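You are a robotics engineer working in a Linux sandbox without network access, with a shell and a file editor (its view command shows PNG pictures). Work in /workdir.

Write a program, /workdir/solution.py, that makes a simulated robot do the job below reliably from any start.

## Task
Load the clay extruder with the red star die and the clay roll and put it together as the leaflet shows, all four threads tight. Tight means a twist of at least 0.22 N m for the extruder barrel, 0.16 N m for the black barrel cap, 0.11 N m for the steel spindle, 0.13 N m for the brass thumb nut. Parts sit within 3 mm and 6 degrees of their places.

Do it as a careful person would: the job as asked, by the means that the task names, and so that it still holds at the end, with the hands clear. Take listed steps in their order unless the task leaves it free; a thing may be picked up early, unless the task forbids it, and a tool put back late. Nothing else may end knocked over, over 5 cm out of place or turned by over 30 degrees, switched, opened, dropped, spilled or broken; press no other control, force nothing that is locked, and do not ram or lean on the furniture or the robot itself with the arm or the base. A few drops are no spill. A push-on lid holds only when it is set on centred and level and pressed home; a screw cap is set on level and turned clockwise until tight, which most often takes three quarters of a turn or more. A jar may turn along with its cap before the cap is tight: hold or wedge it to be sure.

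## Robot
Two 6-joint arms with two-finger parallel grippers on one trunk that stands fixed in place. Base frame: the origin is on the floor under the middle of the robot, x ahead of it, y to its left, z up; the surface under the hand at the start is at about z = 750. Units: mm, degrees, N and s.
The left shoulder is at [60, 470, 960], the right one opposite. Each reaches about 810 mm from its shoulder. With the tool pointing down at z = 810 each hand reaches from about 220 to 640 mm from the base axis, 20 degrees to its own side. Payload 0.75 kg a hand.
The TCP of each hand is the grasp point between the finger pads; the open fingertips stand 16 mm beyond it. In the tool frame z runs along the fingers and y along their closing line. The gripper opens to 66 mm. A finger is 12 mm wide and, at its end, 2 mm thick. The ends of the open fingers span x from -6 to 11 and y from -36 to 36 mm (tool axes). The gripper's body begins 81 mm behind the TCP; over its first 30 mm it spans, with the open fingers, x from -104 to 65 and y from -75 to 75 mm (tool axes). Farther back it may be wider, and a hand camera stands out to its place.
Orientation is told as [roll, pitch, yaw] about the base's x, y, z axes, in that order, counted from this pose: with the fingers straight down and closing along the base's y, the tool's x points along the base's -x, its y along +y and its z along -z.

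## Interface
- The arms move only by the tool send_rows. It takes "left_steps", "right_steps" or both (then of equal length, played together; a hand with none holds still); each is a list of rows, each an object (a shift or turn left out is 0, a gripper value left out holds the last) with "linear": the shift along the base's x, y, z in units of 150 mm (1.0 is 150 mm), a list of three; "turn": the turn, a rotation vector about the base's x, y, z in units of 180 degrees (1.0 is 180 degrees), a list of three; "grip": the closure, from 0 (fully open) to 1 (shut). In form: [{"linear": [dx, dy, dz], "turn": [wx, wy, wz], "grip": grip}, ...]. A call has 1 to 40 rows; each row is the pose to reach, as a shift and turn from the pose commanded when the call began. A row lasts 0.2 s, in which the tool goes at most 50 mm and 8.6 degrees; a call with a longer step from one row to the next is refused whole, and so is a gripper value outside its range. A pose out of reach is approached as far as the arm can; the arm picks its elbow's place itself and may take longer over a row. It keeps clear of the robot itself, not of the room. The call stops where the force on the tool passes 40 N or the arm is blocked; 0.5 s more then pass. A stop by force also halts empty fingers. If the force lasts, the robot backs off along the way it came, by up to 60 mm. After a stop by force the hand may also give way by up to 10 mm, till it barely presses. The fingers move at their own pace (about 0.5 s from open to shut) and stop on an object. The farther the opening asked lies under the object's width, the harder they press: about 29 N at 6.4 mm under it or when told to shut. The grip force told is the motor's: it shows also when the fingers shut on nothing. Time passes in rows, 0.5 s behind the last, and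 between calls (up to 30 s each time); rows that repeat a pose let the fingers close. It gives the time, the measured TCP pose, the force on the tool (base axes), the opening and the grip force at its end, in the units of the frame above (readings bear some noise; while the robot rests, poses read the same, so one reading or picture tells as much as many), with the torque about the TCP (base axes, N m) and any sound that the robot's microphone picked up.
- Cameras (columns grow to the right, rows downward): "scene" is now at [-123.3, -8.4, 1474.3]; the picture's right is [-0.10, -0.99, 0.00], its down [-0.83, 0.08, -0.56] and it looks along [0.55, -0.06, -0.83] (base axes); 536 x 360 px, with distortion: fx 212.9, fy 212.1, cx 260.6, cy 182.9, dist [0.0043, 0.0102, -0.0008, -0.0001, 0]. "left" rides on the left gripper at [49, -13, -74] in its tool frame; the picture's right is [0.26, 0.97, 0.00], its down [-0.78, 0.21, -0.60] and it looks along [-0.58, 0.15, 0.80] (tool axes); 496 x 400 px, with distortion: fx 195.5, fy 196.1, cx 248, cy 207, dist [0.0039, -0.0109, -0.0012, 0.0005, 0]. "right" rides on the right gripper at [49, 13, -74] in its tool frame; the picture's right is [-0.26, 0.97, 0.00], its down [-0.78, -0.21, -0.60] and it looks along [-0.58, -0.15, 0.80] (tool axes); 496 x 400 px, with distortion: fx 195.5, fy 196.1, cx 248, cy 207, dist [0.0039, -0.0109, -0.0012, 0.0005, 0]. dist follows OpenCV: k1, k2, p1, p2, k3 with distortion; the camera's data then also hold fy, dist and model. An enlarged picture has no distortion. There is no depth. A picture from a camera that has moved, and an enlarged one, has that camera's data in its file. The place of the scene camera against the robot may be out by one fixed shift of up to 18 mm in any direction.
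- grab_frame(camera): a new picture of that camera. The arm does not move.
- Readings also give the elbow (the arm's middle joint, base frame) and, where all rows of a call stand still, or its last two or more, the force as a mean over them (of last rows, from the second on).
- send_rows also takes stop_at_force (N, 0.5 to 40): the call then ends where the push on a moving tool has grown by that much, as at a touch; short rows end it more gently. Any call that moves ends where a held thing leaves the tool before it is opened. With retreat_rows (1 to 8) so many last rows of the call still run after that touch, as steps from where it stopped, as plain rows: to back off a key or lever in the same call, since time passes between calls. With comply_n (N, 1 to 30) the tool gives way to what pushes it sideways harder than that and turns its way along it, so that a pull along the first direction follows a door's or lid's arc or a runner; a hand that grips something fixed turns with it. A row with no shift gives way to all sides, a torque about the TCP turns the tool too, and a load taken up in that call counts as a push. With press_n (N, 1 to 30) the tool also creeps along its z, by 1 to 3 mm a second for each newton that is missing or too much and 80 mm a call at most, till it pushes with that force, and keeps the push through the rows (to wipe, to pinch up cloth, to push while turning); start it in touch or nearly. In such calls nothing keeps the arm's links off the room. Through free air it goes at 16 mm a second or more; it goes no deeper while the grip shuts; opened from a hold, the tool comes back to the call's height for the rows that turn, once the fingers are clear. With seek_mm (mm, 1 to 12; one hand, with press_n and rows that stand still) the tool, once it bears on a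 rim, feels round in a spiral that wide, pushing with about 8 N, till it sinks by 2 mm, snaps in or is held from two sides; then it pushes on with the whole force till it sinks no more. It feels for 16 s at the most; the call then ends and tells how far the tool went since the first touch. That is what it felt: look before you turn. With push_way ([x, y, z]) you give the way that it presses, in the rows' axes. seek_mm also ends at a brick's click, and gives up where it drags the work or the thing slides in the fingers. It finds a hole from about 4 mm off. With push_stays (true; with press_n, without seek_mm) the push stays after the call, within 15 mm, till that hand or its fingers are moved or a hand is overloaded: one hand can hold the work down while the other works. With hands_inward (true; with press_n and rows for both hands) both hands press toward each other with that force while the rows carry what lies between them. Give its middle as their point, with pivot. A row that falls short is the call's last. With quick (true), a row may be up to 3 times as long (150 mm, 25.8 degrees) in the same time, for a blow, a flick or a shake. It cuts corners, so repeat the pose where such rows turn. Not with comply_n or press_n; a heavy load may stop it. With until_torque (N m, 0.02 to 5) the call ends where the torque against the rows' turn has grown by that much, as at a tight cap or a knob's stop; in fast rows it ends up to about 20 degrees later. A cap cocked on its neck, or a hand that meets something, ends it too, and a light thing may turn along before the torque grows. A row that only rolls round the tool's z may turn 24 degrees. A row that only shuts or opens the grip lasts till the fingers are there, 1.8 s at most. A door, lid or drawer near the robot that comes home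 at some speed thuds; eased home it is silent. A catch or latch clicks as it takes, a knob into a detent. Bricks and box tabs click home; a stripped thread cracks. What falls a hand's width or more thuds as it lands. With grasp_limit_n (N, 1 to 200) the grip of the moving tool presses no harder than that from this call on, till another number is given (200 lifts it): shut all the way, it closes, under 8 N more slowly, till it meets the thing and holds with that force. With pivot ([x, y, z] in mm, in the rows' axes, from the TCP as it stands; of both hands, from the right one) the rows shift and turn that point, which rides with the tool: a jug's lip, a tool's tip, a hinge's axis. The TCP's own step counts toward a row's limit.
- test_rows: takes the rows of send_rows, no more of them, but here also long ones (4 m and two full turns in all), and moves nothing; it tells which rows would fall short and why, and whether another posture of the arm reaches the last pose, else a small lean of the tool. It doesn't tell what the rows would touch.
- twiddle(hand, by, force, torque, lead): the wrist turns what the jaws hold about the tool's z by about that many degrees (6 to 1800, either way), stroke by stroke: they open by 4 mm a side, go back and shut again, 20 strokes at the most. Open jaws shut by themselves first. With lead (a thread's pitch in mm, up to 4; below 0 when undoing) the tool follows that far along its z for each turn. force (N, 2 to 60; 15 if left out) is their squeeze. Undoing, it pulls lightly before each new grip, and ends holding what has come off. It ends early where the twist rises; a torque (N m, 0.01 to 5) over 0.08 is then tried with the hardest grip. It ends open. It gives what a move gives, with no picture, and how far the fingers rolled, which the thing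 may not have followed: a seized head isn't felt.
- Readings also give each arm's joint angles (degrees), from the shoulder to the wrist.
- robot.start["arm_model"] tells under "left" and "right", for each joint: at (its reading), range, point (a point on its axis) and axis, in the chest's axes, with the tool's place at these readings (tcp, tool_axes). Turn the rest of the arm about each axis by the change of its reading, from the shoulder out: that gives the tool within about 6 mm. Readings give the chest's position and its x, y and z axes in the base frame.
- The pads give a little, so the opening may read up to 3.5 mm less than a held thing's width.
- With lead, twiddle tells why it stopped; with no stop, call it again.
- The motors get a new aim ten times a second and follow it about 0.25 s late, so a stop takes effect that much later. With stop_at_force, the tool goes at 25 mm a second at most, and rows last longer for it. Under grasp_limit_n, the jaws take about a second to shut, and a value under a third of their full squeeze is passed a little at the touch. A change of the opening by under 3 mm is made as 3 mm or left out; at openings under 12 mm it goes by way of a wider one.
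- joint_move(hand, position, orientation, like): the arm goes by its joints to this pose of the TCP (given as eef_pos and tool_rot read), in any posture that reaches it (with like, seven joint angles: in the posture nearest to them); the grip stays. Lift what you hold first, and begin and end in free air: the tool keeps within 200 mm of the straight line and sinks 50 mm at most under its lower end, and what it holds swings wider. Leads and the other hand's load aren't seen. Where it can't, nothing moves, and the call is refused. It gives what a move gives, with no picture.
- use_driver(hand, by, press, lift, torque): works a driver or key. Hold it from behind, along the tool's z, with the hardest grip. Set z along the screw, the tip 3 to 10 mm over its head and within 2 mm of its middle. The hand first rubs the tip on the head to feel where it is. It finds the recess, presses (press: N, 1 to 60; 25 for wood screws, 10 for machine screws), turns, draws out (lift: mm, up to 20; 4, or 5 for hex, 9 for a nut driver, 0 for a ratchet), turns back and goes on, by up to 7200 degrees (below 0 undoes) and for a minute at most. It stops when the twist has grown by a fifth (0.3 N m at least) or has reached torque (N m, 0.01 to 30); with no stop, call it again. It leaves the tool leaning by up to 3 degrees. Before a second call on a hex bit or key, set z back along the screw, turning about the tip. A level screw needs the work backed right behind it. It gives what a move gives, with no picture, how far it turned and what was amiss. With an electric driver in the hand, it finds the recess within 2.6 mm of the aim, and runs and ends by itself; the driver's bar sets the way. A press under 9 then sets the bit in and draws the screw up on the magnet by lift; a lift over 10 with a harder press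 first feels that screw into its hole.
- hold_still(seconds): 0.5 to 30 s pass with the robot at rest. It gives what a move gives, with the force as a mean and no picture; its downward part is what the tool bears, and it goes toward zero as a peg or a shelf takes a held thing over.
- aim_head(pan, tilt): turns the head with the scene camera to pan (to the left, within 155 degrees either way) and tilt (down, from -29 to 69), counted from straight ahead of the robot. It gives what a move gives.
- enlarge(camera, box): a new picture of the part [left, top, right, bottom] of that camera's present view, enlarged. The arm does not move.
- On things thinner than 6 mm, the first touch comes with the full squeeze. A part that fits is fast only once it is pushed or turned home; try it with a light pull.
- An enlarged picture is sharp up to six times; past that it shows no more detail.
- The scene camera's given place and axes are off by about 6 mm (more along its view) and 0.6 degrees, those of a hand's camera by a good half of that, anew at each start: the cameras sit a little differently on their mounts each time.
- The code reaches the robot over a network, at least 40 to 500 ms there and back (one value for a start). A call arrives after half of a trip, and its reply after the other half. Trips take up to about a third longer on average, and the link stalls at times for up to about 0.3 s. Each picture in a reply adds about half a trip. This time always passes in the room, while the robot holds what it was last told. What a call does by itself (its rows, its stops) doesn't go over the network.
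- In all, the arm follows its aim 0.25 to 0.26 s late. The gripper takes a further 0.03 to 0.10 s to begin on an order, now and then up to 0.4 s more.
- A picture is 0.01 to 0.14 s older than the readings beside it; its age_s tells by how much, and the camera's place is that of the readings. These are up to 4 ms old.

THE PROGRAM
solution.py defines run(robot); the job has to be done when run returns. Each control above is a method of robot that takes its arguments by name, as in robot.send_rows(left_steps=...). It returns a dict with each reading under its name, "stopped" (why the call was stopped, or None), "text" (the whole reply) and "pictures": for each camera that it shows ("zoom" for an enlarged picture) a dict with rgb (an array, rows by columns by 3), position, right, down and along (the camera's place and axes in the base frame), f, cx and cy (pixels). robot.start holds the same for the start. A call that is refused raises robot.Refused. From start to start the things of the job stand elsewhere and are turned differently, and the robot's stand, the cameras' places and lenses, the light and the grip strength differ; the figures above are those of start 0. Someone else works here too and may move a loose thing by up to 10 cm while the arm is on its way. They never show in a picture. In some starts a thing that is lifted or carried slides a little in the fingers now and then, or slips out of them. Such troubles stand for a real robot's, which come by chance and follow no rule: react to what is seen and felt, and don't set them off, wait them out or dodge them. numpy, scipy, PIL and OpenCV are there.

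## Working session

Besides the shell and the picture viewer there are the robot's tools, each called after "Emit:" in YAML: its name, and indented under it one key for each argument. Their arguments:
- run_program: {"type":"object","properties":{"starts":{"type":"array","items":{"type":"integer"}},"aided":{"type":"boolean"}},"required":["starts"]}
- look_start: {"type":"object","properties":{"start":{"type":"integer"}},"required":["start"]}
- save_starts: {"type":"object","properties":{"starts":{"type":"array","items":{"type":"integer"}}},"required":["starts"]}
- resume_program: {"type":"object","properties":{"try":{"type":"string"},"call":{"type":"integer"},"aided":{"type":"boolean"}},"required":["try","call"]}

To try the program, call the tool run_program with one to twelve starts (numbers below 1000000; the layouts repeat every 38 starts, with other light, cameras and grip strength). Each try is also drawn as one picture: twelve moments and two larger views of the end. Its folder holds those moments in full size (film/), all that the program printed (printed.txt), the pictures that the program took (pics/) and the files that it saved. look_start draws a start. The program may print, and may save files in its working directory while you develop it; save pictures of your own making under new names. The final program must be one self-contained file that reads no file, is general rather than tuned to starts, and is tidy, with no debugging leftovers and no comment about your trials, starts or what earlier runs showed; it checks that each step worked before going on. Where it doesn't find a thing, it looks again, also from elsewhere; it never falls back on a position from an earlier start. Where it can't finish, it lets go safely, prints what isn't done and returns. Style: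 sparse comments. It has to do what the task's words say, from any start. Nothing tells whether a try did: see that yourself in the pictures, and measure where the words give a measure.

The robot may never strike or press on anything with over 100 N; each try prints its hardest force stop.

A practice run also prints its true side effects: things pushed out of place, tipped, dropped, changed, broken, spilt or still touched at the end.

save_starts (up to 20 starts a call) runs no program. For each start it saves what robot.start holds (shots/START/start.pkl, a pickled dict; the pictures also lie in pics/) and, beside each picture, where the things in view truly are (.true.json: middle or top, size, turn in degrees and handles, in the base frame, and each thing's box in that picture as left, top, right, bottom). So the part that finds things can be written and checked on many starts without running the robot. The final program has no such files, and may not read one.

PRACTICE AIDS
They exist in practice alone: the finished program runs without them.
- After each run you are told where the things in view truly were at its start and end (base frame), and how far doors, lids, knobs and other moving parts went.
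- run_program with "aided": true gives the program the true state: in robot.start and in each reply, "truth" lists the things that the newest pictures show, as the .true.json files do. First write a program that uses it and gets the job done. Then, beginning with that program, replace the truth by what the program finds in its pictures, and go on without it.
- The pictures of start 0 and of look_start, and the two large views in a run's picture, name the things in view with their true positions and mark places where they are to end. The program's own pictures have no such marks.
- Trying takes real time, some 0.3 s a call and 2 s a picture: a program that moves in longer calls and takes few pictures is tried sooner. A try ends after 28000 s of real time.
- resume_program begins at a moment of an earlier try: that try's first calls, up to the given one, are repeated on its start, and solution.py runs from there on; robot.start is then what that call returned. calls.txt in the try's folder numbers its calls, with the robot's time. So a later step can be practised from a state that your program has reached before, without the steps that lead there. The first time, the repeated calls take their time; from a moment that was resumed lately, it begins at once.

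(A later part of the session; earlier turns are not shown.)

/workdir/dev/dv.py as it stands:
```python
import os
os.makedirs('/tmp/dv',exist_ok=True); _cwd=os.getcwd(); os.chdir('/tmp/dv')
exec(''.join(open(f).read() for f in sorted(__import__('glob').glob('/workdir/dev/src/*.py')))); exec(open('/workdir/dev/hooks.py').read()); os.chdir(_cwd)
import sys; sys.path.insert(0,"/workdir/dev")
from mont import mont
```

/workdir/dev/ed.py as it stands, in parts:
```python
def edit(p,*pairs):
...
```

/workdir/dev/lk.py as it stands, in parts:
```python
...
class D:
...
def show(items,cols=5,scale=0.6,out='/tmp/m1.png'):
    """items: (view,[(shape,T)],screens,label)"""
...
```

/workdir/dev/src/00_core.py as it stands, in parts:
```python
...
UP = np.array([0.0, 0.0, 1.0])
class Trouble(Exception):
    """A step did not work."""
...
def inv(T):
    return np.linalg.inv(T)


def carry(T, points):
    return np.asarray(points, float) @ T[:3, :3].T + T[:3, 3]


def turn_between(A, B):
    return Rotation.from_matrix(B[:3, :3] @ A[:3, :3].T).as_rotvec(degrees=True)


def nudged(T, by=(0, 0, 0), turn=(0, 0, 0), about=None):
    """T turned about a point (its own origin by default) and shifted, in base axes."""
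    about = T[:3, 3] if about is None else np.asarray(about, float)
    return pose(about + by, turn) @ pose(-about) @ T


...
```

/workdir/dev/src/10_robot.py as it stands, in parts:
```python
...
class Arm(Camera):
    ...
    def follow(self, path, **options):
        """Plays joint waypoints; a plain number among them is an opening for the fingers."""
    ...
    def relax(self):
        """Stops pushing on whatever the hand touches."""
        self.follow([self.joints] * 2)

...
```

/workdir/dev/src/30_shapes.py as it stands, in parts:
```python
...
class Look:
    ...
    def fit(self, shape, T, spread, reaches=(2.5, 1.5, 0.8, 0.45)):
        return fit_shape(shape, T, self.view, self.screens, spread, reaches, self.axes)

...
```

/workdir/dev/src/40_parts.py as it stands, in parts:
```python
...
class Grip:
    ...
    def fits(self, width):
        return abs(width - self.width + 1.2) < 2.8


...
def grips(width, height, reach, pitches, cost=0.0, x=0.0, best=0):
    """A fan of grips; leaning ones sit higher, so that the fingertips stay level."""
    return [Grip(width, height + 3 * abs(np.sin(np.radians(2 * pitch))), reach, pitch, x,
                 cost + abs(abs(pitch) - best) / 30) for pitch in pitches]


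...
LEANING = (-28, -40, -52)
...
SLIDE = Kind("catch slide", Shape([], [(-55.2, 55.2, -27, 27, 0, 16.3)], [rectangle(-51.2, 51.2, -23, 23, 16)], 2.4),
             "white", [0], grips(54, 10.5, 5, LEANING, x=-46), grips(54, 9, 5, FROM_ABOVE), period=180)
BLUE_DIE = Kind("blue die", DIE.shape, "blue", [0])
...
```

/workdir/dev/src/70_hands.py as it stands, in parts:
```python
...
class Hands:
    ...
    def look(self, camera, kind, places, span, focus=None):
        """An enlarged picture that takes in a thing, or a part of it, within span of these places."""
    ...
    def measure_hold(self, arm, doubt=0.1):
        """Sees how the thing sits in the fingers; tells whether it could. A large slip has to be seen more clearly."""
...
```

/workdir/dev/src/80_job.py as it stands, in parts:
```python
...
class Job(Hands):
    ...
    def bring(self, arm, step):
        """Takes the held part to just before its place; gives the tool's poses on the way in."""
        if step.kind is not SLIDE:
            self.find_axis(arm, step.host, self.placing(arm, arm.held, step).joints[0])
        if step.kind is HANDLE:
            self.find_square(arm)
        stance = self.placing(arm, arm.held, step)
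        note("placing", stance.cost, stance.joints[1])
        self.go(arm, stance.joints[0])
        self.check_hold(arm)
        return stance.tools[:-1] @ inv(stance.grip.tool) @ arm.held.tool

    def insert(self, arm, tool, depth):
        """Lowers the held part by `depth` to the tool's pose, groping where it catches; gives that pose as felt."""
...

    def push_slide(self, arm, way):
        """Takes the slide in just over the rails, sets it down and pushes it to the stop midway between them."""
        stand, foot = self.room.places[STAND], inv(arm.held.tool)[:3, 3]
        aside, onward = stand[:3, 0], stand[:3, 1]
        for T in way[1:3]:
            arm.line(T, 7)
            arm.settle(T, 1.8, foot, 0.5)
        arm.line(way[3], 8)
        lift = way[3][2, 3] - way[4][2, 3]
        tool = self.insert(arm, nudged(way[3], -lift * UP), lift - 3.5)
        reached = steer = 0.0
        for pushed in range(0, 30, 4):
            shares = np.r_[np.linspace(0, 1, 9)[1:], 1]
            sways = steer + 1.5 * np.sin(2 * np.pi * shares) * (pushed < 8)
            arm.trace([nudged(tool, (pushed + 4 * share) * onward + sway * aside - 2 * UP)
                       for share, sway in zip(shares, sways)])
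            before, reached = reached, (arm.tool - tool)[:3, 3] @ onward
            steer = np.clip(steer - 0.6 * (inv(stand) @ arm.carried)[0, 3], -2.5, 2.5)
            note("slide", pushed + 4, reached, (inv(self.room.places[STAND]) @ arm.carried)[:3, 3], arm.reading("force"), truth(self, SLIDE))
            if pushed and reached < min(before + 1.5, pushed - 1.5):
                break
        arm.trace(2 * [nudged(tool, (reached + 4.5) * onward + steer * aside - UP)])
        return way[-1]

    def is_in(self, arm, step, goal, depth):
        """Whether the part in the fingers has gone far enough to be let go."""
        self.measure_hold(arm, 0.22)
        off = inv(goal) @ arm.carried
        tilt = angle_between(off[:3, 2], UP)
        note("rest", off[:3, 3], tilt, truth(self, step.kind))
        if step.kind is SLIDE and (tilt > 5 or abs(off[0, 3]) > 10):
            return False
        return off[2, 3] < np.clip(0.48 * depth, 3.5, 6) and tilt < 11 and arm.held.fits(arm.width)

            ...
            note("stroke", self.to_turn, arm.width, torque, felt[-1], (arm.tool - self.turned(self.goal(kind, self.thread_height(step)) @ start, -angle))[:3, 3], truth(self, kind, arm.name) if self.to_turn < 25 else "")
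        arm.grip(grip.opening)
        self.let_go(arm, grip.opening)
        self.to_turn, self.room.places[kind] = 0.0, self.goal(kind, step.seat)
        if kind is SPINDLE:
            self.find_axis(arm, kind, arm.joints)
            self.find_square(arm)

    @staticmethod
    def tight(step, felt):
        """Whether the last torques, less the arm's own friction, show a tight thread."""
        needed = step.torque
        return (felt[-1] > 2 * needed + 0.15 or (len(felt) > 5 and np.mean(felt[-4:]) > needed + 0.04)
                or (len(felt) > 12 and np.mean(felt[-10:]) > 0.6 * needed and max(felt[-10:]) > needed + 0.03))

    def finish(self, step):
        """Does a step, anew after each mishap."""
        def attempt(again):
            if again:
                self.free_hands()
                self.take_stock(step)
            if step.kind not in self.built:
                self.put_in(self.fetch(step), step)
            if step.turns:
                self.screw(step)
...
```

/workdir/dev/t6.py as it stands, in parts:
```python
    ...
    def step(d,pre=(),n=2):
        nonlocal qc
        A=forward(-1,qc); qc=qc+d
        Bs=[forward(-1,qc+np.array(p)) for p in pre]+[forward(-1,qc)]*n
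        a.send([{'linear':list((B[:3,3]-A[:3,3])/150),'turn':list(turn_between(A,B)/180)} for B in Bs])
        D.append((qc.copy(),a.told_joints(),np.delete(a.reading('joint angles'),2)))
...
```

View /tmp/m1.png

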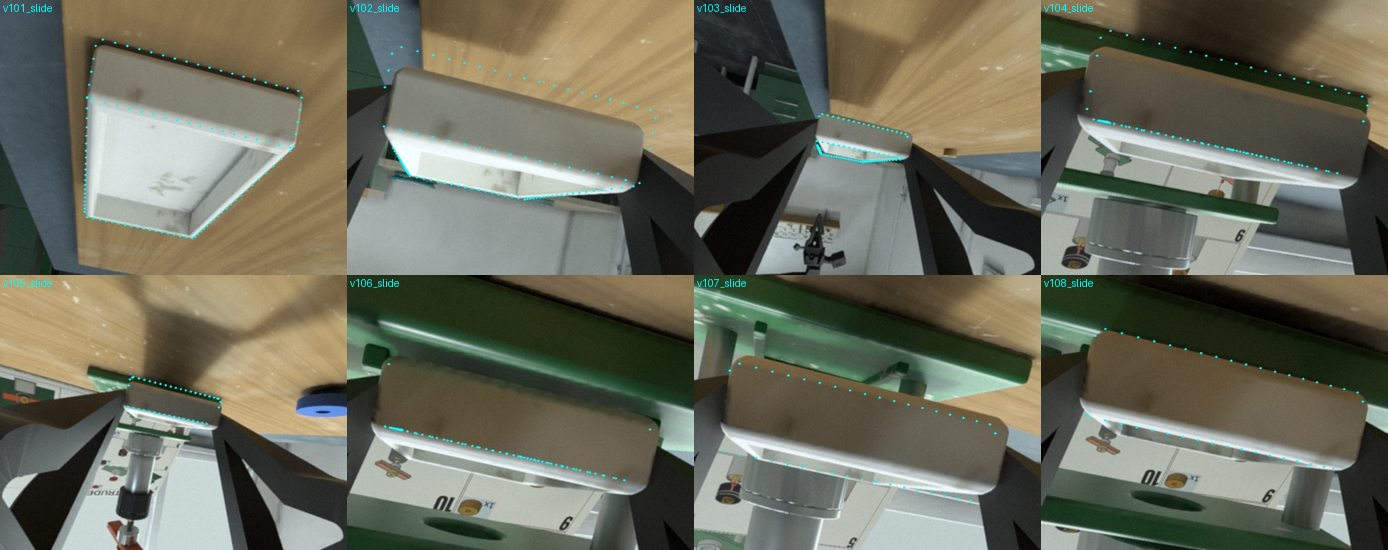

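```bash
cd /workdir/dev; cat > /tmp/g7.py <<'E'
exec(open('/workdir/dev/lk.py').read())
it=[]
for v in (104,107):
    d=D(f'/workdir/runs/040_start89/v{v}.pkl'); k,g,span,spread,s,T=d.finds[0]
    s0,T0=d.look.fit(SLIDE.shape,g[0],spread); print(v,s,s0,turn_between(g[0],T0),carry(T0,SLIDE.shape.middle)-carry(g[0],SLIDE.shape.middle))
    it+=[(d.view,[(SLIDE.shape,g[0])],d.screens,'guess'),(d.view,[(SLIDE.shape,T0)],d.screens,f'{s0:.2f}'),(d.view,[(SLIDE.shape,T)],d.screens,f'{s:.2f}')]
show(it,3,0.9)
E
python3 /tmp/g7.py
```

```text
104 0.7538842138239181 0.5130460651561708 [ 0.16 -0.17  0.29] [0.09 0.23 0.42]
107 0.8450808046122014 0.7643521252225862 [ 0.07 -0.08  0.76] [-0.27 -0.45  0.23]
```

View /tmp/m1.png

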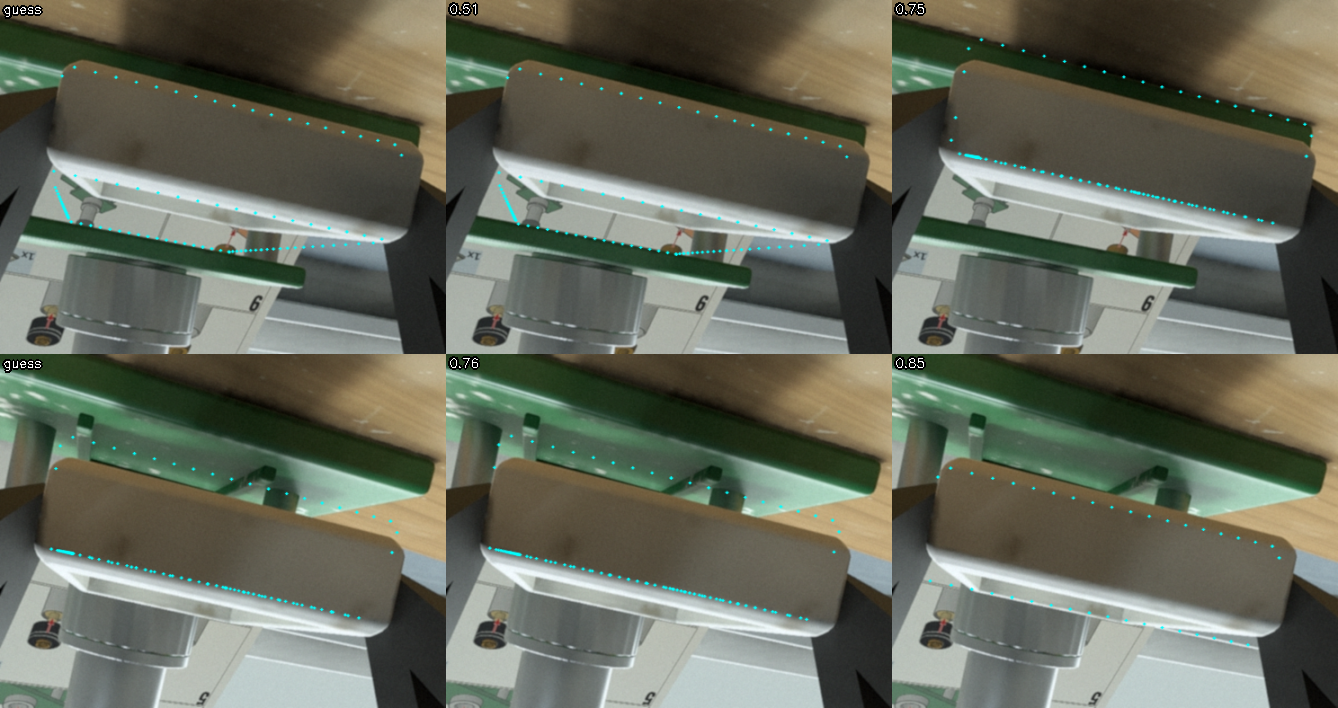

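```bash
cd /workdir/dev; python3 - <<'E'
from ed import edit
edit('80_job.py',("""        tool = self.insert(arm, nudged(way[3], -lift * UP), lift - 3.5)
        reached = steer = 0.0
""","""        tool = self.insert(arm, nudged(way[3], -lift * UP), lift - 3.5)
        self.let_settle(arm)
        reached = steer = 0.0
"""),
("steer - 0.6 * (inv(stand) @ arm.carried)[0, 3], -2.5, 2.5)","steer - 0.9 * (inv(stand) @ arm.carried)[0, 3], -3.5, 3.5)"),
("""    def push_slide(""","""    @staticmethod
    def let_settle(arm):
        \"\"\"Opens the fingers for a moment, so that the part lies flat on what is under it.\"\"\"
        arm.relax()
        arm.follow([arm.width + 7, 0])
        if not arm.held.fits(arm.width):
            raise Trouble(f"the fingers lost the {arm.held.kind.name}")

    def push_slide("""),
("""        self.measure_hold(arm, 0.22)
        off = inv(goal) @ arm.carried
""","""        if step.kind is not SLIDE:
            self.measure_hold(arm, 0.22)
        off = inv(goal) @ arm.carried
"""),
("""        if step.kind is SLIDE and (tilt > 5 or abs(off[0, 3]) > 10):
""","""        if step.kind is SLIDE and abs(off[0, 3]) > 10:
"""))
edit('40_parts.py',("""[0], grips(54, 10.5, 5, LEANING, x=-46), grips""","""[0], grips(54, 10.5, 5, (-28, -40), x=-46) + grips(54, 10.5, 5, (-52,), 1, x=-46),
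             grips"""))
E
grep -n "SLIDE = " -A3 src/40_parts.py; cat t15.py; for s in 89 83 81 93; do grep -E "SAVED nut" ../runs/040_start$s/log.txt; done; tail -3 ../runs/040_start89/calls.txt
```

```text
96:SLIDE = Kind("catch slide", Shape([], [(-55.2, 55.2, -27, 27, 0, 16.3)], [rectangle(-51.2, 51.2, -23, 23, 16)], 2.4),
97-             "white", [0], grips(54, 10.5, 5, (-28, -40), x=-46) + grips(54, 10.5, 5, (-52,), 1, x=-46),
98-             grips(54, 9, 5, FROM_ABOVE), period=180)
99-BLUE_DIE = Kind("blue die", DIE.shape, "blue", [0])
import traceback
_note=note
def note(*a):
    if a[0]=='TROUBLE': a=a+('/'.join(f"{f.name}" for f in traceback.extract_tb(a[1].__traceback__)[2:]),type(a[1]).__name__)
    _note(*a)
_init,_finish,_ready=Job.__init__,Job.finish,Job.get_ready
def _i(self,robot): JOB[0]=self; _init(self,robot)
def _f(self,step):
    note('absent',step.kind,self.seen_in_place(step)[0])
    _finish(self,step); save(self,step.kind.name.split()[-1])
def _g(self): _ready(self); save(self,'start')
Job.__init__,Job.finish,Job.get_ready=_i,_f,_g
_run=run
def run(robot):
    _run(robot); h=JOB[0]; note('END',*[truth(h,s.kind) for s in STEPS])
810|1143 SAVED nut
749|1297 SAVED nut
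787|1170 SAVED nut
744|1198 SAVED nut
950 1293.5 s grab_frame
951 1293.5 s grab_frame
952 1293.6 s grab_frame
```

```bash
cd /workdir/dev; cat t14.py | head -20; for r in 040_start89 040_start83 040_start81 039_start49 039_start94 039_start40; do t=$(grep "SAVED nut" ../runs/$r/log.txt | sed 's/.*|//; s/ .*//'); echo $r $t; awk -v t=$t '$2>t-3 && $2<t+14' ../runs/$r/calls.txt | tr '\n' ';' | sed 's/ s / /g' | cut -c1-700; echo; done
```

```text
def run(robot):
    link=Link(robot); L,R=Arm(link,'left'),Arm(link,'right'); out=[]
    for a,other in ((L,R),(R,L)):
        other.swing(other.postures(shift(300,470*other.side,1020)@TOOL_DOWN)[0])
        for q in ([55,33,66,5,45,5],[65,20,90,-30,70,60])[:1 if a is R else 2]:
            q=np.array(q,float); a.swing(q); c0=nearest_posture(a.side,a.aim,q); rec=[]
            seq=np.r_[np.arange(1,7),np.arange(5,-7,-1),np.arange(-5,4),np.arange(2,-4,-1)]
            for k in seq:
                c=c0+k*np.array([.2,.3,.3,.2,.2,.2])*[1,1,-1,1,1,1]; T=forward(a.side,c)
                row={"linear":list((T[:3,3]-a.aim[:3,3])/150),"turn":list(turn_between(a.aim,T)/180)}
                a.send([row]); a.aim=T; r1=a.told_joints()
                a.rest(); rec.append((c,r1,a.told_joints(),droop(a.side,q)))
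            out.append(np.array(rec))
    pickle.dump(out,open('hy.pkl','wb'))
040_start89 1143
792 1141.5 send_rows;793 1143.4 joint_move;794 1143.5 enlarge;795 1143.6 enlarge;796 1143.7 enlarge;797 1143.8 enlarge;798 1143.8 enlarge;799 1143.9 enlarge;800 1144.0 enlarge;801 1144.1 enlarge;802 1146.3 enlarge;803 1146.5 grab_frame;804 1146.6 enlarge;805 1147.3 enlarge;806 1147.4 enlarge;807 1147.5 enlarge;808 1147.6 enlarge;809 1147.7 enlarge;810 1147.7 enlarge;811 1147.8 enlarge;812 1147.9 enlarge;813 1152.3 send_rows;814 1154.4 joint_move;815 1155.5 hold_still;816 1155.6 enlarge;

040_start83 1297
733 1295.3 send_rows;734 1297.4 joint_move;735 1297.7 enlarge;736 1298.2 enlarge;737 1298.7 enlarge;738 1299.2 enlarge;739 1299.6 enlarge;740 1300.1 enlarge;741 1300.6 enlarge;742 1301.0 enlarge;743 1303.5 enlarge;744 1304.2 grab_frame;745 1304.7 enlarge;746 1306.0 enlarge;747 1306.5 enlarge;748 1307.0 enlarge;749 1307.5 enlarge;750 1307.9 enlarge;751 1308.4 enlarge;752 1308.9 enlarge;753 1309.3 enlarge;

040_start81 1170
769 1167.5 send_rows;770 1169.8 joint_move;771 1169.8 enlarge;772 1169.9 enlarge;773 1170.1 enlarge;774 1170.2 enlarge;775 1170.3 enlarge;776 1170.4 enlarge;777 1170.4 enlarge;778 1170.5 enlarge;779 1172.4 enlarge;780 1172.6 grab_frame;781 1172.7 enlarge;782 1173.5 enlarge;783 1173.6 enlarge;784 1173.7 enlarge;785 1173.8 enlarge;786 1173.9 enlarge;787 1174.0 enlarge;788 1174.1 enlarge;789 1174.1 enlarge;790 1178.5 joint_move;791 1179.6 hold_still;792 1179.7 enlarge;793 1181.3 send_rows;

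039_start49 1285
765 1283.4 send_rows;766 1285.1 joint_move;767 1285.3 enlarge;768 1285.6 enlarge;769 1285.9 enlarge;770 1286.2 enlarge;771 1286.6 enlarge;772 1286.9 enlarge;773 1287.3 enlarge;774 1287.6 enlarge;775 1289.5 enlarge;776 1289.9 grab_frame;777 1290.2 enlarge;778 1291.1 enlarge;779 1291.4 enlarge;780 1291.8 enlarge;781 1292.1 enlarge;782 1292.4 enlarge;783 1292.9 enlarge;784 1293.2 enlarge;785 1293.6 enlarge;786 1298.5 joint_move;

039_start94 1337
723 1334.4 send_rows;724 1336.7 joint_move;725 1337.0 enlarge;726 1337.4 enlarge;727 1337.8 enlarge;728 1338.3 enlarge;729 1338.7 enlarge;730 1339.1 enlarge;731 1339.6 enlarge;732 1340.0 enlarge;733 1342.3 enlarge;734 1342.9 grab_frame;735 1343.3 enlarge;736 1344.5 enlarge;737 1344.9 enlarge;738 1345.3 enlarge;739 1345.8 enlarge;740 1346.3 enlarge;741 1346.7 enlarge;742 1347.2 enlarge;743 1347.6 enlarge;

039_start40 1226
711 1223.4 send_rows;712 1225.5 joint_move;713 1225.8 enlarge;714 1226.1 enlarge;715 1226.5 enlarge;716 1226.9 enlarge;717 1227.3 enlarge;718 1227.7 enlarge;719 1228.0 enlarge;720 1228.4 enlarge;721 1230.3 enlarge;722 1230.8 grab_frame;723 1231.1 enlarge;724 1232.1 enlarge;725 1232.5 enlarge;726 1232.8 enlarge;727 1233.2 enlarge;728 1233.6 enlarge;729 1234.0 enlarge;730 1234.4 enlarge;731 1234.8 enlarge;732 1239.9 joint_move;
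```

```bash
cd /workdir/dev; ls; cat build.py; wc -l src/*.py
```

```text
an4.py
base0.py
bench.py
build.py
crops.py
det.py
dev.py
dims.py
ds.py
dv.py
ed.py
exp.py
exp2.py
exp3.py
fit0.py
hooks.py
kin.py
ksim.py
last.sh
lib.py
lk.py
loc0.py
looks_0.pkl
looks_1.pkl
low.py
meas.py
mkb.py
mont.py
ortho0.py
par.sh
pic.sh
rl.py
rls.py
sim.py
sq.py
src
src_v1
src_v2
src_v3
src_v4_before
src_v5
src_v6
src_v7
src_v8
sum.sh
sup.py
t1.py
t10.py
t11.py
t12.py
t13.py
t14.py
t15.py
t16.py
t2.py
t3.py
t4.py
t5.py
t6.py
t7.py
t8.py
t9.py
import sys,glob,os,re
d=os.path.dirname(os.path.abspath(__file__))
src=''.join(open(f).read() for f in sorted(glob.glob(d+'/src/*.py')))
if sys.argv[1:]==['--final']:
    src=re.sub(r'(?m)^ *note\(.*\n','',src); assert 'note(' not in src and 'truth' not in src
else:
    src+=''.join('\n'+open(d+'/'+f).read() for f in sys.argv[1:])
compile(src,'solution.py','exec')
open(d+'/../solution.py','w').write(src)
   158 src/00_core.py
   317 src/10_robot.py
   184 src/20_board.py
   266 src/30_shapes.py
   106 src/40_parts.py
   181 src/50_room.py
   173 src/60_survey.py
   415 src/70_hands.py
   493 src/80_job.py
  2293 total
```

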